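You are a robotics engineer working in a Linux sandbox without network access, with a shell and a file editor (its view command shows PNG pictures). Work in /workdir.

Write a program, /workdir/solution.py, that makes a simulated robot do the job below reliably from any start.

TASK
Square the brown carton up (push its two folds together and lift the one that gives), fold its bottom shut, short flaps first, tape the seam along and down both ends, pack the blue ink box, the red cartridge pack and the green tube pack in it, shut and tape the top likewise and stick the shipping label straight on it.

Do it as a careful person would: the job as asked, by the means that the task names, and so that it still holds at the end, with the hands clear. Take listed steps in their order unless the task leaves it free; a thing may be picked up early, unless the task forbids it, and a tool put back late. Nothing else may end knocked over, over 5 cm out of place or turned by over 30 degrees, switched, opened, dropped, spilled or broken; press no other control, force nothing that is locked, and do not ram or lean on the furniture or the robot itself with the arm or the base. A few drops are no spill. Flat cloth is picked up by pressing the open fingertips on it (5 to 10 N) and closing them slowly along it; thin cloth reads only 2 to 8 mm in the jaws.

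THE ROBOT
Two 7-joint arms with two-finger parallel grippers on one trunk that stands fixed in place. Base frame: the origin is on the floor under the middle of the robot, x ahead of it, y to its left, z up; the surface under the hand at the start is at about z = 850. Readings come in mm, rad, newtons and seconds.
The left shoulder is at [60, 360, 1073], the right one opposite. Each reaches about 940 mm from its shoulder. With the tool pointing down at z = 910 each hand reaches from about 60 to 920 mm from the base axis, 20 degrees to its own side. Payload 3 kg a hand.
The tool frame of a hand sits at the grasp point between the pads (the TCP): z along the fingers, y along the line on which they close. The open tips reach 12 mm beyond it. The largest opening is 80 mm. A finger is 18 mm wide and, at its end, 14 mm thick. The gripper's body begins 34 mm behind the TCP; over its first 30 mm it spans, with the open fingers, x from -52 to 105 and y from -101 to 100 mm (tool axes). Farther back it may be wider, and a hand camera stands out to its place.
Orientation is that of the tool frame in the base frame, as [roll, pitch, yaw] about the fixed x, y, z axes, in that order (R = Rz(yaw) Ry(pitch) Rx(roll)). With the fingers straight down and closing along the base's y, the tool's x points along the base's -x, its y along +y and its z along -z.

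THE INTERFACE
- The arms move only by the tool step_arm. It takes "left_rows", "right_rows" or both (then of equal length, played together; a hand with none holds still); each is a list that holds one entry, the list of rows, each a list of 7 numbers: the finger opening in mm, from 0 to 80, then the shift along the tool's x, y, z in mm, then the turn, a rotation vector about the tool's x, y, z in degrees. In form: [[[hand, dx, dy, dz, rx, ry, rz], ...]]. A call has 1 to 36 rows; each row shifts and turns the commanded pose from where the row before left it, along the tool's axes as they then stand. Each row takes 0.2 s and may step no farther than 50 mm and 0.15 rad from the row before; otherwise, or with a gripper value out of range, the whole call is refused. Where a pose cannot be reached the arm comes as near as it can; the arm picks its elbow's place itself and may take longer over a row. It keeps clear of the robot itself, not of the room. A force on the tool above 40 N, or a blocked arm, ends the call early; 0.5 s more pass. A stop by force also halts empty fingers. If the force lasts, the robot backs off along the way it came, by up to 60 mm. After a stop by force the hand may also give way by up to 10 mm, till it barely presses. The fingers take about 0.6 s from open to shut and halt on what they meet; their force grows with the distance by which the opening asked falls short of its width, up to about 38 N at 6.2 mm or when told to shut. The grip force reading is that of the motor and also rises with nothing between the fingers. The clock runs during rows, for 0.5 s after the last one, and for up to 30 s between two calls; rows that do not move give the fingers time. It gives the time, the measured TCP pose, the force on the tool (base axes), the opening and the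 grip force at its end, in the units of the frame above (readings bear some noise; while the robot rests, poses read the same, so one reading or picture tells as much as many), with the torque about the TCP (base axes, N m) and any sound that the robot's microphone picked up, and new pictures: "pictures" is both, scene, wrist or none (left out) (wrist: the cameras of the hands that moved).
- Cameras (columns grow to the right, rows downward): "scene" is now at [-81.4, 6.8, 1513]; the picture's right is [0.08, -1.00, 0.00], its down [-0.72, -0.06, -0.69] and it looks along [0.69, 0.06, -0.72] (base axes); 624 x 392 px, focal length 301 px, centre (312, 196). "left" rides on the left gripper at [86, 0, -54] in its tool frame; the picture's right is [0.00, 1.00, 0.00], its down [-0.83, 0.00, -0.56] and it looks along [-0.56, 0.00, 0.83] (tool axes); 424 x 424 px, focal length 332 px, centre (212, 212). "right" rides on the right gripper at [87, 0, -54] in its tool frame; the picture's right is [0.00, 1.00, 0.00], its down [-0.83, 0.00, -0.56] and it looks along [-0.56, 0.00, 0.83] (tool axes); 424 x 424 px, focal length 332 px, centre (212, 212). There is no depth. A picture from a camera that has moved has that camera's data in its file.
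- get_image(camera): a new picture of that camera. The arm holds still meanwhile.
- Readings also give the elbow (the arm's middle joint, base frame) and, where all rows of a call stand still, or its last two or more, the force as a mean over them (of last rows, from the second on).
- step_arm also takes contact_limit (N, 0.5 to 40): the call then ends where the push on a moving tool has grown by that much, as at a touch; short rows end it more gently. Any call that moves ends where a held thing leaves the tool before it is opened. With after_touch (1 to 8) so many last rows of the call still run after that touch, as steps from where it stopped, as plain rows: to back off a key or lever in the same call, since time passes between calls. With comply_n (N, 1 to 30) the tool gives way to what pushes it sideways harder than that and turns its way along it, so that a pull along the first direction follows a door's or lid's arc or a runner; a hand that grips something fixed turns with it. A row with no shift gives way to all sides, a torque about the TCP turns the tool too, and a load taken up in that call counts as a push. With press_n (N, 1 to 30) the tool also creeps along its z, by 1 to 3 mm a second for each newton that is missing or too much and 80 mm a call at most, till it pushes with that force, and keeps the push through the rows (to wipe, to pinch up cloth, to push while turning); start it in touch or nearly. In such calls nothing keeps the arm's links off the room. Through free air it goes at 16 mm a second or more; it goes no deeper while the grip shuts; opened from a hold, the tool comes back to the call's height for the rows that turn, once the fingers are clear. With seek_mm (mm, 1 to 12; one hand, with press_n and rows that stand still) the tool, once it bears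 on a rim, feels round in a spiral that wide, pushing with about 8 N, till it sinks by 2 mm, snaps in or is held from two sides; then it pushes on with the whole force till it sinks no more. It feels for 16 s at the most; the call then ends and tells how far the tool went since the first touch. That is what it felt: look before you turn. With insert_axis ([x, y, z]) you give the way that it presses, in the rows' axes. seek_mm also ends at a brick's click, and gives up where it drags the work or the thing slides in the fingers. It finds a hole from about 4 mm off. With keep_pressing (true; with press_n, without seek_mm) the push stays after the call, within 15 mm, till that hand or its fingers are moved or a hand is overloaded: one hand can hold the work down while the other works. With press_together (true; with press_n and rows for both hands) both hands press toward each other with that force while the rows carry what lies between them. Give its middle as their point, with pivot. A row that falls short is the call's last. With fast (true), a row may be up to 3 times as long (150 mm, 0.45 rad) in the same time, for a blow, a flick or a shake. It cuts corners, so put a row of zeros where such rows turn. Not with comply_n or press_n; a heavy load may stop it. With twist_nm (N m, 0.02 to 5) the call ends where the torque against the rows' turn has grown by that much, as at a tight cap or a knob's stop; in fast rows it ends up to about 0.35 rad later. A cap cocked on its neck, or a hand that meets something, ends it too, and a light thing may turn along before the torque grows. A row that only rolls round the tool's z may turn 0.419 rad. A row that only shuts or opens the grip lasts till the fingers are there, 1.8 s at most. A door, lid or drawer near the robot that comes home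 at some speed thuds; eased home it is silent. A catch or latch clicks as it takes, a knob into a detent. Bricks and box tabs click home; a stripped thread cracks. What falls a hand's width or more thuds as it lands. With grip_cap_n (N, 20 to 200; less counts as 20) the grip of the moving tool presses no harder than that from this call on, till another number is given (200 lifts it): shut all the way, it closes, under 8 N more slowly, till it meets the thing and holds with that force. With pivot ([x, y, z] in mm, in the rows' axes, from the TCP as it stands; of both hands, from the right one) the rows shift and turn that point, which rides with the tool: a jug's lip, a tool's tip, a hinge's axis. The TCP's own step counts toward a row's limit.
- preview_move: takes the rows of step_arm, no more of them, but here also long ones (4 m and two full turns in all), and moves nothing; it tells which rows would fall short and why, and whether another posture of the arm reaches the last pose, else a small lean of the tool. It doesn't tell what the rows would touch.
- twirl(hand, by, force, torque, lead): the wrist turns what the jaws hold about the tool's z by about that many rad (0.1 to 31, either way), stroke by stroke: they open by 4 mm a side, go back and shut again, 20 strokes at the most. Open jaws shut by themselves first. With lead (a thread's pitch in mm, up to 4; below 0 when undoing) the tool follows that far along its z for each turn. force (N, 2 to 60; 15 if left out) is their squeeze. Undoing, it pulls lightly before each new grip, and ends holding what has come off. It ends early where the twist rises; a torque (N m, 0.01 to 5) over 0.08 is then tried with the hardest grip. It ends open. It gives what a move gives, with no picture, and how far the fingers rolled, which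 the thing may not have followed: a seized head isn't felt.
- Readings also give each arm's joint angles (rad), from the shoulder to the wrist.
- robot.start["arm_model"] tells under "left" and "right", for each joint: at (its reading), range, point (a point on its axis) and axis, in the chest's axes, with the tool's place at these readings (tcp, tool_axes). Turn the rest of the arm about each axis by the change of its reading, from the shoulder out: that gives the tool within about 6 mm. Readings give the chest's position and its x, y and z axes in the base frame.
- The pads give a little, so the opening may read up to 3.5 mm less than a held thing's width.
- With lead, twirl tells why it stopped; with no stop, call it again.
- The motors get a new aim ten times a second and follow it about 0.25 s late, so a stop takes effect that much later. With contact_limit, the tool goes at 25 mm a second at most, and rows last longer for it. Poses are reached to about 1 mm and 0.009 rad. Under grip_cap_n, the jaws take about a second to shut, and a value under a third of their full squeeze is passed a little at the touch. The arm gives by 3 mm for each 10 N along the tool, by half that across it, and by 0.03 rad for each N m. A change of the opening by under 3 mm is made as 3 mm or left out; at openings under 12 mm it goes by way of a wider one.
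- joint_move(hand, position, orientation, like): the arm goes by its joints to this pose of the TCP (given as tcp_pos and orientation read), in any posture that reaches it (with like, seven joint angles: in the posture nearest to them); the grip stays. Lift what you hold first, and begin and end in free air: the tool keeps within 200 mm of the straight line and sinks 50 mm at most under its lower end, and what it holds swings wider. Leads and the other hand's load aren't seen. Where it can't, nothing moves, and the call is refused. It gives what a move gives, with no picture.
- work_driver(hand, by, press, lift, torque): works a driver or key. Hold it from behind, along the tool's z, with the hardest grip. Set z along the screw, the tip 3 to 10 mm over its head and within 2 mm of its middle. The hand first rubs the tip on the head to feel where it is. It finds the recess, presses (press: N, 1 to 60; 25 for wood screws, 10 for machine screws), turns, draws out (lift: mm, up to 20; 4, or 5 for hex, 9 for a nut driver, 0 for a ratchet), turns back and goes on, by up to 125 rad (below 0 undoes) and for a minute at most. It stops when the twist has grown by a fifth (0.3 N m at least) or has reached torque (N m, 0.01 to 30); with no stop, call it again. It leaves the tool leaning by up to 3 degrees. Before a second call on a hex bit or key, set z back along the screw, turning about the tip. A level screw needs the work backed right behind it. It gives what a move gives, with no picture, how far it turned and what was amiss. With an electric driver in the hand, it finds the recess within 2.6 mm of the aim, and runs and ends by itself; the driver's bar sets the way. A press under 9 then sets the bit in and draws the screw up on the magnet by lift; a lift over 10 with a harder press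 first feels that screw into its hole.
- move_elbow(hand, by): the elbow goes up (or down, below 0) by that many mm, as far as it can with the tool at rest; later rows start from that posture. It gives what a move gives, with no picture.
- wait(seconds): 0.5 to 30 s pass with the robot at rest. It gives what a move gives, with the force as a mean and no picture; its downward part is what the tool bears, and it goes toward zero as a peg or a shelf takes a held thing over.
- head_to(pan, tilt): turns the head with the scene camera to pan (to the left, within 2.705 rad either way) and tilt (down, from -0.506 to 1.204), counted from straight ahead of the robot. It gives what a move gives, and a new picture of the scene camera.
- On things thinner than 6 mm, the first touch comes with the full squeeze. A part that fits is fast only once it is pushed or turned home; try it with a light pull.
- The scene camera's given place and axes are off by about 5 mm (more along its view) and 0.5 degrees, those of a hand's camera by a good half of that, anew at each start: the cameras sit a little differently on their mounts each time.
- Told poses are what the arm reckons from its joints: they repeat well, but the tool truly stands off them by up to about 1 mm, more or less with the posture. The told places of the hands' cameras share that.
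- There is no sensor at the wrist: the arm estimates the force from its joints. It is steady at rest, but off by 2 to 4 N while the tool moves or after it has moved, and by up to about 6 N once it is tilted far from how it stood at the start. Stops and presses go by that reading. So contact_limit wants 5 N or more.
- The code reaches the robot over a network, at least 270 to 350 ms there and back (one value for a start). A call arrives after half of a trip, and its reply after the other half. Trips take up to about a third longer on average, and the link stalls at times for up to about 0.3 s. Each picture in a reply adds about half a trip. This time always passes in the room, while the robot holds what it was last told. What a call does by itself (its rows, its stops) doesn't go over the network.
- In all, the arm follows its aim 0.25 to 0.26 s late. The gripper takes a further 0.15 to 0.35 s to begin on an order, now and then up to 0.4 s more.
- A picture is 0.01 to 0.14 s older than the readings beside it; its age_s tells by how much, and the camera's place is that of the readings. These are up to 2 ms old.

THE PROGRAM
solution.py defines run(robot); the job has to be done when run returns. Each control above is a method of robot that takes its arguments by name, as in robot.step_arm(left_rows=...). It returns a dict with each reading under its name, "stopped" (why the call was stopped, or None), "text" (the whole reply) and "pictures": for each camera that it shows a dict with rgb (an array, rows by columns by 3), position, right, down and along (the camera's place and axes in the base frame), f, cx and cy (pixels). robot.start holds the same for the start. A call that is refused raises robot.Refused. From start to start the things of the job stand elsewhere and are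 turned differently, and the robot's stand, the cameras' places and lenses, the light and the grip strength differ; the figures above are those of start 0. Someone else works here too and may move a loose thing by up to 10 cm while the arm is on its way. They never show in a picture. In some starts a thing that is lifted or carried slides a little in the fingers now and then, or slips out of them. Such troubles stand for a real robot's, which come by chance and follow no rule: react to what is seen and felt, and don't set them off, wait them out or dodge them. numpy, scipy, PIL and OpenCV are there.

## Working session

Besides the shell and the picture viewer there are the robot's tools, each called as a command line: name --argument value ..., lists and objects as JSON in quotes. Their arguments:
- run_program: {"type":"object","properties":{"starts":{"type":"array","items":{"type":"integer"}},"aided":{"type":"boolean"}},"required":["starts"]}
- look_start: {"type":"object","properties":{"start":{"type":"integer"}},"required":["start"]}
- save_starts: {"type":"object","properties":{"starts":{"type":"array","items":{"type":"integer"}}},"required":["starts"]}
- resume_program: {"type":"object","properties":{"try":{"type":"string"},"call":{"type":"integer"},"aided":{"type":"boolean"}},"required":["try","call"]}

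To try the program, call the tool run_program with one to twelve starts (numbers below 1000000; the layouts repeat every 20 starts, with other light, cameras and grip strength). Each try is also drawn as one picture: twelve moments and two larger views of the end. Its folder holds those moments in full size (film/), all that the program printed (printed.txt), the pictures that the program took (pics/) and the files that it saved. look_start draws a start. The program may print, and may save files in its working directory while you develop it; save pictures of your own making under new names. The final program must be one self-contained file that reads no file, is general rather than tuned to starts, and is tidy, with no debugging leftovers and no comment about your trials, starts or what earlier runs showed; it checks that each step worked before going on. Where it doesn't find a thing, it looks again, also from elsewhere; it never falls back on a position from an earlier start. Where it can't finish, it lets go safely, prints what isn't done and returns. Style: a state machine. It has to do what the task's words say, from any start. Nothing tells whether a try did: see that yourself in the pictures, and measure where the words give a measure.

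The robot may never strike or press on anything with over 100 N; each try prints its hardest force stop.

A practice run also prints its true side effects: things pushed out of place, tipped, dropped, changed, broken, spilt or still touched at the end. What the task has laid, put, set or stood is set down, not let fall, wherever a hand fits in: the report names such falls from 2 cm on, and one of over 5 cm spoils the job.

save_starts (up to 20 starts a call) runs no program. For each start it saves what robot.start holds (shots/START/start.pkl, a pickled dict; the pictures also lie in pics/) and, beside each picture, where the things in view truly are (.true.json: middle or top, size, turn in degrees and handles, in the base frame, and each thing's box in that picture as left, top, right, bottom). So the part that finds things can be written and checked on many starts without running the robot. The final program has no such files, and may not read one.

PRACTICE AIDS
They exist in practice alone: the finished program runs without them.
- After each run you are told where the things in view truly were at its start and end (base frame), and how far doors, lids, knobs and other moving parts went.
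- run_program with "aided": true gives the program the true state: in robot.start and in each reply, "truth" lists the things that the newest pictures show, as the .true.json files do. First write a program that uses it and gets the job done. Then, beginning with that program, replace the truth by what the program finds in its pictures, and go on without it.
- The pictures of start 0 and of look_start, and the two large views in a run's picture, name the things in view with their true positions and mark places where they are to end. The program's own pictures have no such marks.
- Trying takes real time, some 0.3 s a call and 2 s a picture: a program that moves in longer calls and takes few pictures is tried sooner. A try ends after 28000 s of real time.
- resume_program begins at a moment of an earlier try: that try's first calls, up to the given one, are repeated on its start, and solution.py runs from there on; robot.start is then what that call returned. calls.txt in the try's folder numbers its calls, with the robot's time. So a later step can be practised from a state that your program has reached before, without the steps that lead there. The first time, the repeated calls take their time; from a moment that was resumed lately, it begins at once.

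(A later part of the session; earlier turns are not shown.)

```bash
cd /workdir; cat dev/p_plan.py dev/p_things.py
```

```text
# --------------------------------------------------------------------------- room on the table

def nearness(thing, pose, points, wanted):
    """0 if the points keep the wanted distance from the thing; the nearer they come, the more."""
    local = placed(inv(pose), points)
    total = 0.0
    for x, y, half_x, half_y, radius, top in thing.solids:
        over = np.abs(local[:, :2] - (x, y)) - (half_x, half_y)
        beside = np.hypot(*over.clip(0).T) + np.maximum(*over.T).clip(max=0) - radius
        total += max(0.0, wanted - np.maximum(beside, 3 * (local[:, 2] - top)).min()) ** 2
    return total


class Bench:
    """What is known of the table and of the things on it."""

    def __init__(self):
        self.things = dict(THINGS)
        self.where = {}
        self.table = None

    def crowding(self, points, wanted, but=CARTON):
        return sum(nearness(self.things[name], pose, points, wanted) for name, pose in self.where.items() if name != but)

    def on_leaflet(self, name, pose):
        """Whether what looks like a thing is only a part of the printed leaflet."""
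        return name != LEAFLET and LEAFLET in self.where and nearness(THINGS[LEAFLET], self.where[LEAFLET], [pose[:3, 3]], 0) > 0

    def overhang(self, points, wanted):
        return sum(max(0.0, wanted - inside(self.table, point)) ** 2 for point in points)

    def hardship(self, place, stances, load, opening=80.0):
        """How badly a place suits the hands' stances and a load, all given in the place's own frame."""
        poses = [(hand, place @ pose) for stance in stances for hand, pose in stance.items()]
        points = np.vstack([hand_points(pose, opening) for _, pose in poses] + [placed(place, load)])
        return self.crowding(points, 20) + sum(hard_to_reach(*pose) for pose in poses)

    def unfitness(self, place, stances, load):
        """The hardship of a place, and how far the standing carton would overhang the table there."""
        return self.hardship(place, stances, load) + self.overhang(placed(place, block((-END, END), (-FLANK, FLANK), (0,))), 5)


def cheapest(options, bound, extra):
    """The option with the least sum of two costs; the second is reckoned only where it can matter."""
    best, least = None, np.inf
    for option in sorted(options, key=bound):
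        if bound(option) >= least:
            break
        total = bound(option) + extra(option)
        if total < least:
            best, least = option, total
    return best


def spots(xs, ys, yaws):
    return [np.array(option, float) for option in itertools.product(xs, ys, yaws)]


def place_for_squaring(bench):
    """Where to slide the flat carton so that both folds can be got at."""
    start = bench.where[CARTON]
    sheet = cloud((-129, 129), (-186, 186), (5, 5))[::2]
    stances = [hands_at_folds(squeeze=-8)]

    def effort(shift):
        x, _, yaw = spot(start) + shift
        return (150 * shift.any() + np.linalg.norm(shift * (1, 1, 3))
                + 0.1 * max(0, abs(x - 550) - 80) ** 2 + max(0, abs(yaw) - 20) ** 2)

    def trouble(shift):
        place = on_table(*spot(start) + shift)
        swept = np.vstack([placed(blend(start, place, share), sheet) for share in steps(0, 1, 3)])
        return (bench.hardship(place, stances, sheet[:0], 16) + 3 * bench.crowding(swept, 6)
                + bench.overhang(placed(place, [(-50, -186, 0), (-50, 186, 0)]), 15))

    shifts = spots(range(-120, 121, 10), range(-100, 101, 10), range(-48, 49, 4))
    return on_table(*spot(start) + cheapest(shifts, effort, trouble))


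def place_for_standing(bench):
    """Where to stand the opened carton on its end, its two folds to the left and right."""
    stances = [hands_at_folds(*key[1:]) for key in STANDING_KEYS[-3:]]
    stances.append({hand: STOOD_UP @ pose for hand, pose in hands_at_flanks(RIM_BOTTOM, 125, 155).items()})
    tube = np.vstack([cloud((-170, 170), (-60, 60), (0, 258)), cloud((-110, 110), (-135, 135), (0, 50))])
    return on_table(*cheapest(
        spots(range(420, 681, 10), range(-160, 81, 10), (-15, 0, 15)),
        lambda s: np.linalg.norm((s - (520, -20, 0)) * (1, 1, 3)),
        lambda s: bench.hardship(on_table(*s), stances, tube, 16) + bench.overhang([s], 130)))


def place_for_taping(bench, rim):
    """Where both arms get round the carton, and the gun gets at both its ends."""
    now = bench.where[CARTON]
    far, near = (at(z=rim) @ gun_at(*key) @ DEEP_GRIP for key in ((140, -20, 20), (-134, -30, -52)))
    stances = [hands_at_flanks(rim, 92)]
    load = np.vstack([cloud((-END, END), (-FLANK, FLANK), (0, 50)), cloud((200, 215), (-30, 30), (rim - 60, rim + 120))])

    def discomfort(option):
        place = on_table(*option)
        return (0.01 * np.sum(((option - (550, 0, -8)) * (1, 1, 6)) ** 2) + 8 * cramp(RIGHT, place @ near) ** 2
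                + 0.3 * (strain(RIGHT, place @ near) + strain(RIGHT, place @ far)) ** 2)

    def trouble(option):
        place = on_table(*option)
        return bench.unfitness(place, stances, load) + 100 * (not close(place, now, 1, 1))

    options = spots(range(420, 681, 10), range(-140, 131, 10), range(-24, 9, 4)) + [spot(now)]
    return on_table(*cheapest(options, discomfort, trouble))


def place_for_packing(bench):
    """Where to set the carton down top up, so that the left hand still gets at each pack."""
    now = spot(bench.where[CARTON])
    grips = np.vstack([hand_points(on_pack(name, bench.where[name])) for name in PACKS])
    stances = [hands_turning(90, 0, 180, 112), in_carton(16, 260 + RIM_TOP)]
    load = cloud((-END, END + 30), (-FLANK, FLANK), (0, 25))

    def trouble(option):
        place = on_table(*option)
        return bench.unfitness(place, stances, load) + nearness(SPREAD_CARTON, place, grips, 20)

    options = spots(range(460, 681, 10), range(-180, 81, 10), range(-30, 31, 5)) + [now]
    return on_table(*cheapest(options, lambda s: 60 * any(s != now) + np.linalg.norm((s - now) * (1, 1, 3)), trouble))


def place_for_gun(bench, home):
    """The place nearest to its own at which the gun's handle can be gripped well down."""
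    points = np.vstack([hand_points(DEEP_GRIP, 50), GUN_POINTS])

    def place(shift):
        return home @ GUN_MIDDLE @ at(*shift[:2]) @ rz(shift[2]) @ inv(GUN_MIDDLE)

    def trouble(shift):
        return 5 * bench.crowding(placed(place(shift), points), 8, GUN) + 0.05 * strain(RIGHT, place(shift) @ DEEP_GRIP) ** 2

    shifts = spots(range(-120, 61, 10), range(-60, 61, 10), (-10, 0, 10))
    return place(cheapest(shifts, lambda s: 40 * s.any() + np.linalg.norm(s * (1, 1, 2)), trouble))


def way_for_tipping(bench, rim):
    """The gun's poses while it is tipped: in free space, and well away from the table's edge."""
    creases = bench.where[CARTON] @ at(z=rim)

    def trouble(way):
        points = np.vstack([placed(pose, np.vstack([hand_points(DEEP_GRIP, 22), GUN_POINTS])) for pose in way])
        return (bench.crowding(points, 25, GUN) + sum(hard_to_reach(RIGHT, pose @ DEEP_GRIP) for pose in way)
                + 0.001 * bench.overhang([placed(pose, ROLLER) for pose in way], 300))

    options = itertools.product((60, 180), range(60, 261, 20))
    return min(([creases @ pose for pose in tipping_gun(along, ahead, rim)] for ahead, along in options), key=trouble)


def awkwardness(pose):
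    """How badly a pose with the fingers more or less down suits the right arm."""
    return max(0.0, abs(twist(RIGHT, pose)) - 130) ** 2 + hard_to_reach(RIGHT, pose)


def hindrance(bench, pose, opening):
    """How badly the table and the things round the gun are in the right hand's way."""
    points = hand_points(pose, opening)
    forearm = placed(pose, (0, 0, -207)) - 0.1 * to_wrist(RIGHT, pose) - (0, 0, 60)
    return bench.crowding(points, 10, GUN) + bench.crowding([forearm], 100, GUN) + max(0.0, TABLE + 10 - points[:, 2].min()) ** 2


def grip_on_tumbled_gun(bench, gun):
    """The hand's pose on the handle's end or on the upright roll, and its way for righting the gun; None without room."""
    def effort(option):
        return awkwardness(option[0]) + 800 * (1 + option[0][2, 2]) ** 2

    def trouble(option):
        from_roll = np.linalg.norm(placed(inv(gun @ GUN_ROLL) @ option[0], HAND_BODY), axis=1).min()
        return hindrance(bench, option[0], 80) + max(0.0, 70 - from_roll) ** 2

    if abs(gun[2, 1]) > 0.8:
        up = np.sign(gun[2, 1])
        grips = [GUN_ROLL @ rz(angle) @ at(y=32 * up) @ rx(90 * up) @ rz(side) for angle in (0, -15, -30) for side in (90, -90)]
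        options = [(gun @ grip, righting_by_roll(grip, up)) for grip in grips]
    else:
        ends = [HANDLE_END @ rx(face) for face in (0, 90, 180, 270)]
        options = [(gun @ end @ ry(angle) @ at(z=-2), righting_by_handle(end)) for end in ends for angle in range(-15, 196, 15)]
    best = cheapest(options, effort, trouble)
    log('   NOTE grip', len(best[1]), best[0][:3, 3], best[0][:3, 2], round(twist(RIGHT, best[0])), round(effort(best)), round(trouble(best)))    # DBG
    return best if awkwardness(best[0]) + trouble(best) < 300 else None


def drag_of_tumbled_gun(bench, gun):
    """The hand's way into the open with its fingertips on top of the roll; None if there is no room."""
    lying = on_table(*spot(gun))
    top = placed(gun @ GUN_ROLL, TUMBLED_GUN[0][1][0])[:, 2].max()
    poses = [at(*(gun @ GUN_ROLL)[:2, 3], top + 12) @ lean(heading, 0) @ rx(roll) @ ry(pitch)
             for heading, roll, pitch in itertools.product(range(0, 360, 15), range(-30, 31, 15), range(-40, 41, 20))]
    touch = cheapest(poses, lambda pose: awkwardness(pose) + 400 * (1 + pose[2, 2]), lambda pose: hindrance(bench, pose, 0))
    x, y, _ = spot(open_place_for_gun(bench, [inv(lying) @ touch], [spot(gun)[2]])) - spot(lying)
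    way = [shift @ touch for shift in (at(), at(0, y / 3), at(0, 2 * y / 3), at(0, y), at(x, y))]
    log('   NOTE touch', touch[:3, 3], touch[:3, 2], round(twist(RIGHT, touch)), [round(awkwardness(pose) + hindrance(bench, pose, 0)) for pose in way])    # DBG
    return way if max(awkwardness(pose) + hindrance(bench, pose, 0) for pose in way) < 300 else None


def place_aside(bench, rim, pose):
    """Where the carton is well away from a pose."""
    stances, load = [hands_at_flanks(rim, 92)], cloud((-END, END), (-FLANK, FLANK), (0, 50))
    roll = np.append(pose[:2, 3], TABLE)
    return on_table(*cheapest(
        spots(range(400, 681, 10), range(-10, 131, 10), (-15, 0, 15)),
        lambda s: 0.02 * nearness(bench.things[CARTON], on_table(*s), [roll, roll - (60, 30, 0)], 250),
        lambda s: 10 * bench.unfitness(on_table(*s), stances, load)))


def open_place_for_gun(bench, way, yaws):
    """Where there is room for the gun, and for a way of the hand that ends on it."""
    gun = cloud((-60, 247), (-70, 80), (5, 5))[::2]

    def place(option):
        return on_table(*option) @ inv(GUN_MIDDLE)

    def effort(option):
        return 0.002 * np.sum((option[:2] - (540, -280)) ** 2) + sum(awkwardness(place(option) @ pose) for pose in way)

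    def trouble(option):
        points = placed(place(option), np.vstack([gun, hand_points(way[-1]), hand_points(HANDLE_END @ DOWN)]))
        return bench.crowding(points, 25, GUN) + bench.overhang(placed(place(option), block((-60, 247), (0,), (0,))), 50)

    return place(cheapest(spots(range(440, 681, 30), range(-400, -159, 30), yaws), effort, trouble))


def grip_on_label(arms, label, creases):
    """How the label's end is best pinched, and the arm's postures for that at the feeder and at the carton."""
    def follow(poses, joints):
        slack = 0.3
        for pose in poses:
            joints, room = arms.posture(RIGHT, pose, joints)
            slack = min(slack, room)
        return slack, joints

    best, most = None, -np.inf
    for yaw, side in itertools.product((0, 15, -15, 30, -30, -45), (1, -1)):
        laying, at_carton = follow([creases @ laying_label(*key, (yaw, side)) for key in ((2, 75), (65, 200))],
                                   [0.8, -0.1, 0.0, 2.2, -1.0, 0.8, -1.5 - 1.5 * side])
        for wrist in (2.3, 0.0, -2.3):
            peeling, at_feeder = follow([label @ peeling_label(*key, (yaw, side)) for key in ((-19, 60), (8, 200), (-52, 160))],
                                        [0.4, 0.1, -0.6, 2.4, wrist, 0.5, -0.7])
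            worth = min(laying, peeling) - abs(yaw) / 250 + 0.05 * side
            if min(laying, peeling) > 0 and worth > most:
                best, most = ((yaw, side), at_feeder, at_carton), worth
    if best is None:
        raise Trouble("the label is out of reach")
    return best


# --------------------------------------------------------------------------- the things of the job

# shape: what the cameras see.  solids: the room it takes, each as x, y, half length, half width,
# corner radius and height.  yaws: the turns from which a search starts.  angle: how far it is folded.
Thing = collections.namedtuple("Thing", "shape solids yaws angle", defaults=[0.0])

CARTON, GUN, LABEL, LEAFLET = "carton", "tape gun", "shipping label", "leaflet"
BLUE, RED, GREEN = "blue ink box", "red cartridge pack", "green tube pack"
PACKS = {BLUE: (128, 44, 44), RED: (95, 55, 34), GREEN: (105, 52, 26)}

END, FLANK = 111.6, 76.6        # from the carton's middle to the creases of its short and long flaps
HALF_BOARD = 1.6
FLAP = 76.0
RIM_BOTTOM, RIM_TOP = 182.0, 107.6      # height of the upper creases, bottom up and top up
ROLLER, GUN_GRIP = np.array([235.0, -33.0, 29.0]), np.array([57.0, 0.0, 29.0])    # in the gun's frame
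GUN_MIDDLE = at(90)
GUN_POINTS = np.vstack([cloud((-60, 247), (-11, 11), (30, 30)), drum(126, 25, 55, (30,)), cloud((180, 247), (-46, 0), (30, 30))])


def pack_thing(name):
    length, width, height = PACKS[name]
    box = block((-length / 2, length / 2), (-width / 2, width / 2), (0, height))
    return Thing([(name.split()[0], [box])], [(0, 0, length / 2, width / 2, 0, height)], (0, 45, 90, 135))


@functools.cache
def carton_thing(rim, long_flaps=0.0, short_flaps=0.0):
    """The squared carton, x along its seam; the upper flaps lean inward by the given angles."""
    parts = [block((1 - END, END - 1), (1 - FLANK, FLANK - 1), (3,))] if rim == RIM_TOP else []
    for turn in (0, 90, 180, 270):
        out, half, top, angle = (FLANK, END, rim, long_flaps) if turn % 180 else (END, FLANK, rim - 4, short_flaps)
        crease = rz(turn) @ at(out - 1, 0, top)
        parts.append(placed(crease, block((0,), (1 - half, half - 1), (3 - top, 0))))
        parts.append(placed(crease @ ry(-angle), block((0,), (2 - half, half - 2), (0, FLAP - 1))))
    room = (0, 0, END, FLANK - FLAP * sin(min(long_flaps, 0)), HALF_BOARD, rim + FLAP)
    return Thing([("card", parts)], [room], (0, 45, 90, 135), long_flaps)


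def lying_carton(angle):
    """The carton on its side with its walls at that angle to each other, the lower fold to the left."""
    skew, top = 75 * cos(angle), 4.5 + 150 * sin(angle)
    corners = (skew + 110, 3), (skew + 110, 8), (110 - skew, top), (-110 - skew, top), (skew - 110, 3)
    parts = [np.array([(x, y * size, z) for x in (-half, half) for y, z in corners]) for half, size in ((129, 0.984), (50, 1.005))]
    return Thing([("card", parts)], [(0, 0, 129, 111 + skew, 0, top + 2)], (-45, 0, 45, 90), angle)


LYING_CARTONS = [lying_carton(angle) for angle in (2, 9, 16, 23, 30, 37)]
SPREAD_CARTON = carton_thing(RIM_TOP, -34)

# The gun from any side, about the middle of its roll.
GUN_ROLL = at(126, 25, 29)
TUMBLED_GUN = [("gun", [block((-186, -59), (-36, -14), (-16, 16))]),
               ("tape", [drum(0, 0, 53, (-25, 25)), drum(109, -58, 12, (-27, 27)),
                         placed(at(40, 35) @ rz(-56), block((0, 100), (-1, 0), (-24, 24)))]),
               ("gun", [drum(0, 0, 37, (25,))]), ("gun", [drum(0, 0, 37, (-25,))]),
               ("mirror", [np.array([(-73, 15, -29), (33, 15, -29), (110, -62, -29), (-73, -40, -29)])])]

THINGS = {
    CARTON: LYING_CARTONS[0],
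    # x from the handle toward the roller
    GUN: Thing([("gun", [block((-60, 67), (-11, 11), (13, 45)), drum(125, 25, 38, (58,))])],
               [(4, 0, 64, 11, 0, 45), (126, 25, 0, 0, 55, 58), (212, -22, 36, 24, 0, 58)], range(0, 360, 45)),
    # on its feeder, x from the free end inward
    LABEL: Thing([("white", [block((-57, 57), (-38, 38), (75,))]), ("dark", [block((-28, 85), (-54, 54), (0, 72))])],
                 [(26, 0, 59, 60, 0, 75), (0, 0, 57, 38, 0, 75)], range(0, 360, 45)),
    # x from its foot backward
    LEAFLET: Thing([("white", [placed(ry(27), block((0,), (-210, 210), (0, 297)))])],
                   [(97 + back, 0, 97, 210, 0, top) for back, top in ((0, 70), (30, 130), (60, 265))], (-40, 0, 40)),
    **{name: pack_thing(name) for name in PACKS},
}
```

```bash
cd /workdir; cat dev/p_arm.py dev/p_moves.py
```

```text
# --------------------------------------------------------------------------- arms

DOWN = lean(0, 0)
FRONT_EDGE, BACK_EDGE = at(-9, 0, -12), at(9, 0, -12)    # from an edge of the fingertips to the TCP
PARKED = {hand: at(420, 430 * SIDE[hand], 1200) @ DOWN for hand in HANDS}
ARM_LENGTH = 706.0
OVERHEAD = 1100.0    # a hand at this height passes over the carton
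REST_JOINTS = [0.0, 0.0, 0.0, 2.0, 0.0, 1.3, 0.0]
HAND_BODY = np.vstack([cloud((-20, 20), (-102, 102), (-110, -34)), cloud((-52, -28), (-17, 17), (-80, -45)),
                       cloud((72, 105), (-15, 15), (-82, -50)), cloud((-44, 44), (-44, 44), (-250, -110))])


def hand_points(pose, opening=80.0):
    """Points all over a hand, for judging the room it needs."""
    fingers = [cloud((-9, 9), (side * opening / 2, side * (opening / 2 + thickness)), depth)
               for side in (1, -1) for thickness, depth in ((14, (-8, 12)), (24, (-34, -24)))]
    return placed(pose, np.vstack([HAND_BODY] + fingers))


def to_wrist(hand, pose):
    """From the shoulder to the wrist."""
    return placed(pose, (0, 0, -207)) - (60, 360 * SIDE[hand], 1073)


def strain(hand, pose):
    """By how much a pose puts the wrist uncomfortably near to or far from the shoulder."""
    reach = np.linalg.norm(to_wrist(hand, pose))
    return max(0.0, 305 - reach, reach - 740)


def stretch(hand, pose):
    """How long the arm has to be for a pose; its last joint sits 88 mm to the side of the wrist."""
    arm = to_wrist(hand, pose) @ pose[:3, :3]
    return np.hypot(np.hypot(*arm[:2]) - 88, arm[2])


def hard_to_reach(hand, pose):
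    return max(0.0, stretch(hand, pose) - ARM_LENGTH) ** 2 + 0.3 * strain(hand, pose) ** 2


def drawn_in(hand, pose, most=ARM_LENGTH):
    """The pose, shifted level toward the shoulder as far as the arm needs."""
    while stretch(hand, pose) > most:
        pose = at(*-0.003 * to_wrist(hand, pose)[:2]) @ pose
    return pose


def leaned(hand, pose, pivot=0.0):
    """The pose, tilted toward the shoulder as far as the arm needs, about a point that far below it."""
    hinge = at(*pose[:3, 3]) @ at(z=-pivot) @ rz(bearing(to_wrist(hand, pose)))
    poses = [hinge @ ry(-tilt) @ inv(hinge) @ pose for tilt in range(35)]
    return next((pose for pose in poses if stretch(hand, pose) <= ARM_LENGTH), poses[-1])


def twist(hand, pose):
    """How far the wrist of a hand that points down is turned from the middle of its range."""
    return wrap(bearing(-pose[:3, 0]) - bearing(to_wrist(hand, pose)) + 45 * SIDE[hand])


def halfway(hand, start, end):
    """A pose between two others, by way of which the wrist does not run into its stop."""
    middle = blend(start, end, 0.5)
    astray = abs(wrap(twist(hand, middle) - (twist(hand, start) + twist(hand, end)) / 2)) > 90
    if astray and max(start[2, 2], end[2, 2]) < -0.7:
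        return at(*middle[:3, 3]) @ lean(bearing(middle[:3, 0]), 0)
    return middle


def cramp(hand, pose):
    """A folded arm cannot point its hand straight away from the shoulder: by how much it comes too near to that."""
    arm = to_wrist(hand, pose)
    return max(0.0, 30 - np.degrees(np.arccos(arm @ pose[:3, 2] / np.linalg.norm(arm))))


class Arms:
    """Moves the hands through lists of poses, and keeps the latest readings."""

    def __init__(self, robot):
        self.robot = robot
        self.reading = robot.start
        self.aim = {hand: self.pose(hand) for hand in HANDS}
        self.opening = {hand: 80.0 for hand in HANDS}
        self.heard = ""

    def pose(self, hand):
        pose = at(*self.reading[hand + "_tcp_pos"])
        pose[:3, :3] = Rotation.from_euler("xyz", self.reading[hand + "_orientation"]).as_matrix()
        return pose

    def gap(self, hand):
        return self.reading[hand + "_finger_gap"]

    def call(self, control, **arguments):
        try:
            reply = getattr(self.robot, control)(**arguments)
        except self.robot.Refused as refusal:
            raise Trouble(f"{control} was refused: {refusal}") from refusal
        if "left_tcp_pos" in reply:
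            self.reading = reply
        self.heard += " ".join(line for line in reply["text"].splitlines() if line.startswith("heard"))
        return reply

    def rows(self, paths, step, turn):
        poses = {hand: [self.aim[hand]] for hand in paths}
        for index in range(max(map(len, paths.values()))):
            legs = {hand: (poses[hand][-1], path[min(index, len(path) - 1)]) for hand, path in paths.items()}
            count = max(1, int(np.ceil(np.max([np.divide(apart(*leg), (step, turn)) for leg in legs.values()]))))
            for hand, leg in legs.items():
                most = max(ARM_LENGTH, *(stretch(hand, pose) + 1 for pose in leg))
                poses[hand] += [drawn_in(hand, blend(*leg, share), most) for share in steps(0, 1, count)]
        return {hand: [[self.opening[hand], *map(float, (inv(a) @ b)[:3, 3]), *map(float, turn_between(a, b))]
                       for a, b in zip(way, way[1:])] for hand, way in poses.items()}

    def move(self, paths, step=40.0, opening=None, settle=0, **options):
        """Play a path for each given hand, in step with one another, at so many mm a row."""
        if opening is not None:
            self.opening.update({hand: float(np.clip(opening, 0, 80)) for hand in paths})
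        rows = self.rows({hand: path + path[-1:] * settle for hand, path in paths.items()}, step, 8.0)
        for first in range(0, max(map(len, rows.values())), 36):
            reply = self.call("step_arm", **{hand + "_rows": [rows[hand][first:first + 36]] for hand in rows}, **options)
            if reply["stopped"] or "short by" in reply["text"]:
                self.aim.update({hand: self.pose(hand) for hand in paths})
                raise Trouble(reply["stopped"]) if reply["stopped"] else OutOfReach("a pose is out of reach")
        self.aim.update({hand: path[-1] for hand, path in paths.items()})

    def travel(self, goals, opening=None):
        """Go up, across and down to the start of each path, then along it; allow for what a hand is off by."""
        ways = {}
        for hand, path in goals.items():
            start, end = self.aim[hand], path[0]
            height = max(end[2, 3], OVERHEAD if apart(start, end)[1] > 45 else min(start[2, 3], OVERHEAD))
            start, end = raised(start, height), raised(end, height)
            ways[hand] = [drawn_in(hand, pose) for pose in (start, halfway(hand, start, end), end, *path[:-1])] + path[-1:]
        self.move(ways, opening=opening, settle=2)
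        for hand in goals:
            self.aim[hand] = at(*0.7 * (self.pose(hand) - self.aim[hand])[:3, 3].clip(-3, 3)) @ self.aim[hand]

    def feel(self, hand, pose, slack):
        """Go gently toward a pose; a touch within so many mm of it counts as being there."""
        try:
            self.move({hand: [pose]}, 5, settle=1, contact_limit=10)
        except Trouble:
            if not close(self.aim[hand], pose, slack, 5):
                raise

    def grip(self, hand, opening, **options):
        self.move({hand: [self.aim[hand]]}, opening=opening, settle=1, **options)

    def rise(self, hands, height, step=40.0):
        """Go straight up to at least that height."""
        paths = {hand: [drawn_in(hand, raised(self.aim[hand], height))]
                 for hand in hands if self.aim[hand][2, 3] < height - 1}
        if paths:
            self.move(paths, step)

    def try_swing(self, hand, pose, joints):
        """Go by the joints to a pose in free air, in the posture nearest to the given one, if the robot finds a way."""
        try:
            reply = self.call("joint_move", hand=hand, position=pose[:3, 3].tolist(), like=list(map(float, joints)),
                              orientation=Rotation.from_matrix(pose[:3, :3]).as_euler("xyz").tolist())
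        except Trouble:
            return False
        self.aim[hand] = self.pose(hand)
        if reply["stopped"]:
            raise Trouble(reply["stopped"])
        return True

    def swing(self, hand, pose, joints=REST_JOINTS):
        """Go by the joints to a pose in free air, if need be by way of postures in between."""
        for _ in range(8):
            if self.try_swing(hand, pose, joints):
                return
            way = steps(self.reading[hand + "_joint angles"], self.posture(hand, pose, joints)[0], 8)
            for posture, level in itertools.product((way[3], way[5], way[1], way[0]), (1250, OVERHEAD, 1400)):
                between = self.linkage(hand, posture)[0]
                between[2, 3] = level
                if self.try_swing(hand, between, posture):
                    break
        raise Trouble("the arm finds no way")

    def lift_elbow(self, hand):
        with contextlib.suppress(Trouble):
            self.call("move_elbow", hand=hand, by=150)

    def linkage(self, hand, joints):
        """For given joint angles, the hand's pose, a point on each joint's axis and each axis."""
        model = self.robot.start["arm_model"][hand]
        link, points, axes = at(*self.reading["chest position"]), [], []
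        for point, axis, angle in zip(model["point"], model["axis"], np.subtract(joints, model["at"])):
            points.append(placed(link, point))
            axes.append(link[:3, :3] @ axis)
            hinge = at(*point)
            hinge[:3, :3] = cv2.Rodrigues(np.multiply(axis, angle))[0]
            link = link @ hinge @ at(*np.negative(point))
        tool = at(*model["tcp"])
        tool[:3, :3] = np.transpose(model["tool_axes"])
        return link @ tool, points, axes

    def posture(self, hand, pose, joints):
        """Joint angles near the given ones that reach the pose, and their least distance from a stop."""
        low, high = np.transpose(self.robot.start["arm_model"][hand]["range"])
        for _ in range(40):
            now, points, axes = self.linkage(hand, joints)
            miss = np.append((pose - now)[:3, 3] / 300, now[:3, :3] @ np.radians(turn_between(now, pose)))
            room = np.minimum(joints - low, high - joints)
            if np.linalg.norm(miss) < 0.003:
                return joints, room.min()
            jacobian = np.vstack([np.cross(axes, now[:3, 3] - points).T / 300, np.transpose(axes)])
            ease = np.clip(room / 0.4, 0.05, 1.0)
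            change = ease * (jacobian.T @ np.linalg.solve((jacobian * ease) @ jacobian.T + 0.001 * np.eye(6), miss))
            joints = np.clip(joints + change * min(1.0, 0.3 / np.abs(change).max()), low, high)
        return joints, -1.0

    def park(self, hands=HANDS):
        for hand in hands:
            with contextlib.suppress(OutOfReach):
                self.rise([hand], 1150)
        for hand in hands:
            if not close(self.aim[hand], PARKED[hand], 5, 2):
                self.swing(hand, PARKED[hand])


class Cameras:
    """Takes pictures, and learns each camera's colour cast and offset from them."""

    def __init__(self, arms):
        self.arms = arms
        self.casts = {camera: [] for camera in (*HANDS, "scene")}
        self.offsets = {camera: [] for camera in self.casts}
        self.latest = {}

    def look(self, camera):
        picture = self.arms.call("get_image", camera=camera)["pictures"][camera]
        casts, offsets = self.casts[camera], self.offsets[camera]
        plain = View(picture)
        cast = plain.cast()
        offset = plain.offset() if camera in HANDS and self.arms.gap(camera) > 79.5 else None
        casts += [] if cast is None else [cast]
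        offsets += [] if offset is None else [offset]
        self.latest[camera] = View(picture, np.median(casts or [(0, 0)], axis=0), np.median(offsets or [(0, 0, 0)], axis=0))
        return self.latest[camera]


# --------------------------------------------------------------------------- stances of the hands

# A stance is a pose for each hand, in the frame of the thing that is worked on.

def paths(frame, stances):
    return {hand: [frame @ stance[hand] for stance in stances] for hand in stances[0]}


def from_side(hand, tilt):
    return lean(-90 * SIDE[hand], tilt)


def hands_looking(out, height, tilt, along=0.0):
    return {hand: at(along, SIDE[hand] * out, height) @ from_side(hand, tilt) for hand in HANDS}


ABOVE_GUN = {RIGHT: at(30, 0, 140) @ DOWN}
DEEP_GRIP = at(*GUN_GRIP) @ at(z=3) @ DOWN    # next to the heavy roll
SHALLOW_GRIP = at(-10, 0, 44) @ DOWN
OVERLOOKS = at(400, -330, 1250) @ lean(20, 0), at(600, -130, 1250) @ lean(0, -10), at(660, -380, 1200) @ lean(85, 0)
HANDLE_END = at(-42, 0, 29)


def on_edge(roll):
    """The gun on an edge, from where it would lie if it tipped over."""
    return at(z=29 * cos(roll) + max(-79 * sin(roll), 46 * sin(roll)) + 5) @ rx(roll) @ at(z=-29)


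def righting_by_handle(end):
    """The hand's way that lays the gun hub up when it hangs by its handle's end, from where it is to lie.

    The fingers close along that end's y.  If that runs along the hub, the gun is set on its roll and tipped over.
    """
    ends = [on_edge(roll) @ end for roll in ((-90, -70, -45) if abs(end[2, 1]) > 0.5 else (0,))]
    up = np.sign(ends[0][2, 2])
    way = [ends[0] @ at(along, 0, up * height) @ ry(90 + up * (90 - tilt))
           for along, height, tilt in ((220, 310, 0), (220, 290, 45), (170, 235, 45), (100, 180, 45), (45, 110, 25), (10, 45, 5))]
    return way + [pose @ ry(90 + up * 90) for pose in ends]


def righting_by_roll(grip, up):
    """The hand's way that tips the gun over, hub up, when it is held across its roll."""
    return [at(z=lift) @ on_edge(up * roll) @ grip for lift, roll in ((120, 90), (30, 90), (0, 70), (0, 45))]


def hands_at_folds(lift=0.0, angle=2.0, roll=0.0, pitch=0.0, left_tilt=4.0, right_tilt=6.0, squeeze=7.0):
    """Fingertips on the two folds of the carton, whose walls stand at that angle to each other."""
    tube = at(z=3.0 + lift + 110 * sin(roll) + 75 * sin(angle - roll)) @ ry(pitch) @ rx(roll)
    fold = np.array([110 + 75 * cos(angle), -75 * sin(angle)])
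    fold -= squeeze * fold / np.linalg.norm(fold)
    return {hand: tube @ at(-27, *SIDE[hand] * fold) @ from_side(hand, tilt) @ BACK_EDGE
            for hand, tilt in zip(HANDS, (left_tilt, right_tilt))}


# The share of the way to the standing place, then the arguments of hands_at_folds.
OPENING_KEYS = np.array([(0, 0, 2, 0, 0, 4, 6, 7), (0, 0, 10, 0, 0, 4, 6, 7), (0, 0, 20, 0, 0, 4, 6, 5),
                         (0, 0, 30, 0, 0, 4, 6, 4)])
STANDING_KEYS = np.array([OPENING_KEYS[-1], (0, 25, 38, 14, 0, 34, 7, 3), (0.3, 105, 55, 27.5, 0, 97, 42, 2),
                          (0.7, 105, 70, 35, 45, 105, 35, 2), (1, 50, 90, 45, 90, 115, 25, 2),
                          (1, 5, 92, 46, 90, 115, 25, 2), (1, -29, 115, 57.5, 90, 117, 22, 2),
                          (1, -41.5, 130, 65, 90, 115, 25, 2), (1, -15.5, 100, 50, 90, 110, 30, 2),
                          (1, 9, 80, 45, 90, 100, 40, 2)])
STOOD_UP = rz(43)    # how the seam then runs


def hands_at_flanks(rim, out, lift=0.0):
    """Open fingertips against the two long walls."""
    height, tilt = (155, 60) if rim == RIM_BOTTOM else (100, 45)
    return {hand: at(0, SIDE[hand] * out, height + lift) @ from_side(hand, tilt) @ BACK_EDGE for hand in HANDS}


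def hands_turning(out, lift, pitch, tilt):
    """Open fingertips against the two long walls of a carton that is being turned over."""
    edge = at(z=9) @ from_side(LEFT, tilt) @ BACK_EDGE if tilt < 90 else at(z=-9) @ from_side(LEFT, tilt) @ FRONT_EDGE
    return {hand: at(z=93 + lift) @ ry(pitch) @ rz(90 - 90 * SIDE[hand]) @ at(y=out) @ edge for hand in HANDS}


# The stances from here on are given from the middle of the carton's upper creases.

def on_flap(crease, radius, angle, outside=HALF_BOARD):
    """How far out and how high a point on a flap lies when the flap leans inward by the angle."""
    return crease - radius * sin(angle) + outside * cos(angle), radius * cos(angle) + outside * sin(angle)


def at_far_flap(out, height, roll=0.0):
    return {LEFT: at(out, 40, height - 4) @ ry(-roll) @ from_side(LEFT, 0) @ at(0, -40, -12)}


def at_near_flap(out, height, across=-40.0):
    return {RIGHT: at(-out, across, height - 4) @ ry(-30) @ from_side(RIGHT, 0) @ at(0, 54, -12)}


def at_long_flap(hand, out, height, along=45.0, tilt=50.0):
    return {hand: at(along, SIDE[hand] * out, height) @ from_side(hand, tilt) @ FRONT_EDGE}


def within_long_flaps(out, height):
    return {**at_long_flap(LEFT, out, height, 0, 15), **at_long_flap(RIGHT, out, height, 0, 15)}


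def outside_long_flaps(out, height):
    return {**at_long_flap(LEFT, out, height, 0), **at_long_flap(RIGHT, out, height, 0)}


def astride_seam(out, height, along=-85.0):
    """The left fingers, 50 mm apart, across the near end of the seam."""
    return {LEFT: at(along, out, height) @ lean(0, 20) @ at(-9, -25, -12)}


def gun_at(along, height, tilt, across=0.0):
    """The pose of the tape gun, nose down, for a place of its roller."""
    return at(along, across, height + HALF_BOARD) @ ry(90 + tilt) @ rx(90) @ at(*-ROLLER)


def tipping_gun(along, ahead, rim):
    """The gun beside the carton: level, tipped nose down about its roller low over the table, and lifted over the rim."""
    level, upright = at(along + ahead, -280, 129 - rim), gun_at(along, 118 - rim, 0, -220) @ at(*ROLLER)
    return [blend(level, upright, share) @ at(*-ROLLER) for share in np.linspace(0, 1, 5)] + [gun_at(along, 45, 0, -190)]


def in_carton(along, height, roll=0.0):
    return {LEFT: at(along, 13, height - RIM_TOP) @ ry(-roll) @ from_side(LEFT, -23)}


LABEL_PLACE = at(-5, -25, HALF_BOARD)


def pinching(slope, yaw, camera_side):
    """The hand on the label's free end, from the line where that end bends up."""
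    return ry(slope) @ at(-30) @ rz(yaw) @ ry(90) @ rz(90 * camera_side)


def peeling_label(along, height, pinch):
    return at(along, 0, height) @ pinching(40, *pinch)


def laying_label(angle, radius, pinch):
    """On an arc about the place where the label's hanging edge meets the carton."""
    return LABEL_PLACE @ at(55 - radius * cos(angle), 0, radius * sin(angle)) @ pinching(45, *pinch)


def on_pack(name, place):
    """The left hand's grip on a pack that lies there, whichever way round suits the arm better."""
    grips = [place @ rz(turn) @ at(-11, 0, PACKS[name][2] - 5) @ lean(0, -23) for turn in (0, 180)]
    return leaned(LEFT, min((grip for grip in grips if abs(twist(LEFT, grip)) < 150),
                            key=lambda grip: abs(twist(LEFT, grip)) + 8 * max(0.0, stretch(LEFT, grip) - ARM_LENGTH)))
```

```bash
cd /workdir; cat dev/dbg.py; ls runs/083_start46 | head -50; head -40 runs/083_start46/log.txt | cut -c1-260
```

```text
# ======================= DEV ONLY
import pickle, base64, zlib, traceback, time
from PIL import Image
np.set_printoptions(precision=1, suppress=True, linewidth=200)
_log = open('log.txt', 'a', buffering=1)
def log(*a): print(*a, file=_log)
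class Spy:
    def __init__(s, r): s.r = r; s.start = r.start; s.Refused = r.Refused; s.n = 0; s.truth = {}; s.last = r.start; s.clock = r.start.get('clock', 0)
    def __getattr__(s, name):
        def f(**k):
            if name == 'step_arm' and PROBE and not k.pop('_p', 0):
                n = max(len(v[0]) for a, v in k.items() if a.endswith('_rows'))
                for i in range(0, n, PROBE):
                    o = f(**{a: [v[0][i:i+PROBE]] if a.endswith('_rows') else v for a, v in k.items()}, _p=1)
                    p = s.get_image(camera='scene'); log(f'  #{s.n} P{i}/{n}', true_spot(s, CARTON, 0), tstate(p), *(np.round(o[h+'_force']).astype(int) for h in HANDS))
                    if o['stopped'] or 'short by' in o['text']: break
                return o
            o = getattr(s.r, name)(**k); s.n += 1; s.last = o; s.clock = o.get('clock', s.clock)
            for t in o.get('truth') or []: s.truth[t['name']] = t
            for l in o['text'].split('\n'):
                if not l.startswith(('clock','left_','right_','chest','head pan','left joints allow','right joints allow','taken','stopped: None')) and l.strip(): log(f'  #{s.n} T', l[:170])
            if name in('step_arm','joint_move','move_elbow'):
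                hs = [h for h in HANDS if h+'_rows' in k or k.get('hand') == h]
                log(f'  #{s.n} m', ' | '.join(f"{h[0]}{np.array(o[h+'_tcp_pos'])} F{np.array(o[h+'_force'])} g{o[h+'_finger_gap']} e{o[h+'_elbow'][2]:.0f}" for h in hs))
                log(f'  #{s.n} q', ' | '.join(f"{h[0]}{np.round(o[h+'_joint angles'],2).tolist()}" for h in hs))
            for c, p in (o.get('pictures') or {}).items():
                if name == 'get_image':
                    Image.fromarray(p['rgb']).save(f'c{s.n:03d}{c[0]}.png'); pickle.dump(dict(p, truth=o.get('truth'), tcp={h: JOB.arms.pose(h) for h in HANDS}, where=dict(JOB.bench.where), grip=JOB.grip, rim=JOB.rim), open(f'c{s.n:03d}{c[0]}.pkl', 'wb'))
            return o
        return f
def tstate(o):
    s = ''
    for t in o.get('truth') or []:
        n = t['name']
        if 'now' in t: s += ''.join(w[0] for w in n.split()[2:]) + f"={t['now']:.0f} " if abs(t['now']) > .5 else ''
    return s
def true_spot(spy, name, flat):
    T = spy.truth
    try:
        if name == CARTON:
            b = T['brown carton back wall']; l = T['brown carton left wall']
            if flat:
                d = np.array(l['centre'][:2]) - b['pivot'][:2]; ey = d/np.linalg.norm(d)
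                return np.r_[(np.array(l['centre'][:2])-110*ey+b['pivot'][:2]+185*ey+b['centre'][:2]+75*ey)/3, np.degrees(np.arctan2(-d[0], d[1]))]
            r = T['brown carton right wall']; return np.r_[np.add(l['centre'][:2], r['centre'][:2])/2, wrap(bearing(np.subtract(l['centre'], r['centre'])), 180)]
        if name == GUN: g = T['red tape gun']; return np.r_[g['handles'][0][:2], g['yaw']]
        return np.r_[T[name]['centre'][:2], T[name]['yaw'] + (90 if name == LABEL else 0)]
    except KeyError: return None
def instrument(job, spy):
    def wrapm(name):
        f = getattr(Job, name)
        def g(self, *a, **k):
            top = name in STATE_NAMES
            if top:
                log(f'{name.upper()} #{spy.n} t{spy.clock:.0f}')
                st = {k_: v for k_, v in self.__dict__.items() if k_ not in ('arms', 'cameras', 'bench') and not callable(v)}; st['_retry'] = getattr(self.retry, '__name__', 'look_around')
                pickle.dump((name, spy.n, st, self.arms.aim, self.arms.opening, self.cameras.casts, self.cameras.offsets, {n: tuple(t) for n, t in self.bench.things.items()}, self.bench.where, self.bench.table), open(f'st{spy.n:03d}.st', 'wb'))
                if name == STOP_AT[0]:
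                    STOP_AT[1] -= 1
                    if STOP_AT[1] <= 0: raise SystemExit
            try: r = f(self, *a, **k)
            except Trouble as e:
                if top: log('TROUBLE', name, str(e)[:150]); spy.get_image(camera='scene'); log('  S', tstate(spy.last))
                raise
            if name == 'sight':
                t = true_spot(spy, a[0], self.bench.things[CARTON].solids[0][2] > 120); e = ''
                if t is not None: e = spot(r) - t; e[2] = wrap(e[2], 180)
                log(f'  #{spy.n} sight', a[0], spot(r), 'err', e, 'fit', np.round(np.multiply(self.matches, 100)).astype(int), self.bench.things[a[0]].angle, tstate(spy.last) if a[0] == CARTON else '')
            return r
        g.__name__ = name; g.__doc__ = f.__doc__; setattr(Job, name, g)
    for n in STATE_NAMES + ['sight']: wrapm(n)
    for n in [n for n in globals() if n.startswith('place_for')]:
        def mk(f, n=n):
            def g(*a):
                t = time.time(); r = f(*a); log('  ', n, spot(r), f'{time.time()-t:.1f}s'); return r
            return g
        globals()[n] = mk(globals()[n])
def run(robot):
    global SPY, JOB
    SPY = spy = Spy(robot); JOB = job = Job(spy); instrument(job, spy); first = 'look_around'
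    if RESUME:
        first, spy.n, st, job.arms.aim, job.arms.opening, job.cameras.casts, job.cameras.offsets, th, job.bench.where, job.bench.table = pickle.loads(zlib.decompress(base64.b64decode(RESUME)))
        job.__dict__.update(st); job.retry = getattr(job, st.get('_retry', first)); job.bench.things = {n: THINGS[n] if n != CARTON or t[1][0][2] > 120 else rebuilt(t) for n, t in th.items()}
    try: job.run(getattr(job, first))
    except (SystemExit, Trouble): pass
    except Exception: log(traceback.format_exc()[-700:])
    log(f'END #{spy.n} t{spy.clock:.0f}')
    

def probe(n):
    global PROBE
    PROBE = n
PROBE = 0

def rebuilt(t):
    rim = t[1][0][-1] - FLAP; rim = RIM_BOTTOM if rim > 150 else RIM_TOP
    return SPREAD_CARTON if t[1][0][3] > 100 else carton_thing(rim) if max(p[:, 2].max() for p in t[0][0][1]) > rim + 30 else carton_thing(rim, 90, 90)

def snap(tag, *cams):
    for c in cams: JOB.cameras.look(c); log(f'  #{SPY.n} q snap {tag} {SPY.n}{c[0]}')

def gun_truth():
    p = SPY.get_image(camera='right'); g = {t['name']: t for t in p.get('truth') or []}.get('red tape gun')
    if not g: return None
    h, c = placed(inv(JOB.arms.pose(RIGHT)), [g['handles'][0], g['centre']]); d = c - h
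    return np.r_[h[[0, 2]], np.degrees(np.arctan2(d[2], -d[0]))]
c113l.pkl
c113l.png
c114r.pkl
c114r.png
c117s.pkl
c117s.png
c119r.pkl
c119r.png
c121r.pkl
c121r.png
c123r.pkl
c123r.png
c125r.pkl
c125r.png
c127r.pkl
c127r.png
c131s.pkl
c131s.png
c136s.pkl
c136s.png
c138l.pkl
c138l.png
c139r.pkl
c139r.png
c142s.pkl
c142s.png
c144r.pkl
c144r.png
c146r.pkl
c146r.png
c148r.pkl
c148r.png
c150r.pkl
c150r.png
c152r.pkl
c152r.png
c156s.pkl
c156s.png
c161s.pkl
c161s.png
c163l.pkl
c163l.png
c164r.pkl
c164r.png
c167s.pkl
c167s.png
c169r.pkl
c169r.png
c171r.pkl
c171r.png
FETCH_GUN #111 t279
  #112 m l[ 580.5  208.3 1205.8] F[-0.1 -1.3 -0.6] g80.1 e1394 | r[ 524.9 -186.9 1206.9] F[ 1.3 -0.3 -0.8] g79.6 e1400
  #112 q l[0.25, -0.08, -0.03, 1.82, 0.18, 1.39, -1.51] | r[0.26, -0.26, 0.03, 2.03, 0.18, 1.3, -1.19]
  #114 sight carton [555.3  10.4  -6.8] err [ 1.3 -0.1  0.1] fit [99 99] 90 fbf=90 bbf=90 bw=91 lbf=90 rbf=90 rw=89 lw=89 btf=1 
  #115 m l[ 420.1  430.5 1200.1] F[ 0.  -0.2  0. ] g80.1 e1379
  #115 q l[-0.2, -0.61, 0.0, 2.32, 0.0, 1.43, -0.19]
  #116 m r[ 420.  -430.4 1200. ] F[-0.1  0.6  0.6] g79.6 e1380
  #116 q r[-0.2, -0.61, 0.01, 2.32, 0.01, 1.43, -0.2]
  #118 m r[ 399.6 -329.8 1249.4] F[ 0.7 -0.3 -0.6] g79.6 e1372
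  #118 q r[-0.05, -0.67, 0.09, 2.23, 0.05, 1.58, -0.33]
  #120 m r[ 599.2 -129.  1249. ] F[ 0.3 -0.9 -0.6] g79.6 e1360
  #120 q r[0.06, 0.25, 0.4, 1.27, -0.03, 1.79, 0.45]
  #122 m r[ 660.5 -379.6 1201.9] F[0.  0.1 0.1] g79.6 e1376
  #122 q r[-0.29, 0.13, 0.27, 1.58, -0.04, 1.44, -1.5]
  #124 m r[ 697.8 -301.  1169.8] F[ 0.6 -0.1 -0.3] g79.6 e1357
  #124 q r[-0.15, 0.26, 0.29, 1.48, -0.08, 1.4, -0.86]
  #126 m r[ 664.6 -148.6 1169.5] F[ 1.  -0.2  0.2] g79.6 e1357
  #126 q r[0.14, 0.26, 0.23, 1.48, -0.07, 1.41, 0.95]
   NOTE tumbled 127 [ 825.8 -247.1  881.3] [-0.8  0.4  0.4] [-0.5 -0.8 -0.1] [[826.0, -250.0, 882.0]]
   NOTE grip 4 [ 724.6 -193.2  934.1] [-0.2  0.3 -0.9] 5 5 9
  #128 m r[ 737.5 -209.4  980. ] F[ 1.5 -1.1 -1. ] g79.6 e1260
  #128 q r[-0.18, 0.72, 0.44, 1.3, 0.07, 1.36, -0.88]
  #129 T stopped in row 10 (right hand): the force on the tool changed by as much as was asked; the commanded pose now lies on the row's line, as far along as the tool got
  #129 m r[ 727.5 -195.5  948. ] F[-0.9 -0.2  2.4] g80.1 e1259
  #129 q r[-0.17, 0.73, 0.44, 1.38, 0.08, 1.28, -0.88]
  #130 T stopped in row 1 (right hand): the held thing left the tool; the commanded pose is now the measured one
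  #130 m r[ 729.5 -198.5  959.3] F[ 1.  -0.3  5.7] g49.5 e1262
  #130 q r[-0.17, 0.72, 0.44, 1.37, 0.08, 1.3, -0.87]
TROUBLE fetch_gun stopped in row 1 (right hand): the held thing left the tool; the commanded pose is now the measured one
  S lw=89 bw=91 lbf=90 btf=1 bbf=90 fbf=90 rbf=90 
AGAIN stopped in row 1 (right hand): the held thing left the tool; the commanded pose is now the measured one
RECOVER #131 t363
  #132 T stops so far: 1, the hardest at 40 N
  #132 T stopped (right hand): the force on the tool passed its limit at 40 N (the readings are from after the stop); the commanded pose is now the measured one
  #133 T stops so far: 1, the hardest at 40 N
  #133 m r[ 730.9 -199.2 1154.5] F[ 0.6 -0.1 -0.6] g0.0 e1269
  #133 q r[-0.11, 0.69, 0.45, 0.9, 0.08, 1.76, -0.76]
  #134 T stops so far: 1, the hardest at 40 N
  #134 m r[ 420.1 -430.1 1200.2] F[1.3 0.3 0.8] g0.0 e1379
  #134 q r[-0.18, -0.61, -0.0, 2.32, -0.0, 1.43, -0.19]
```

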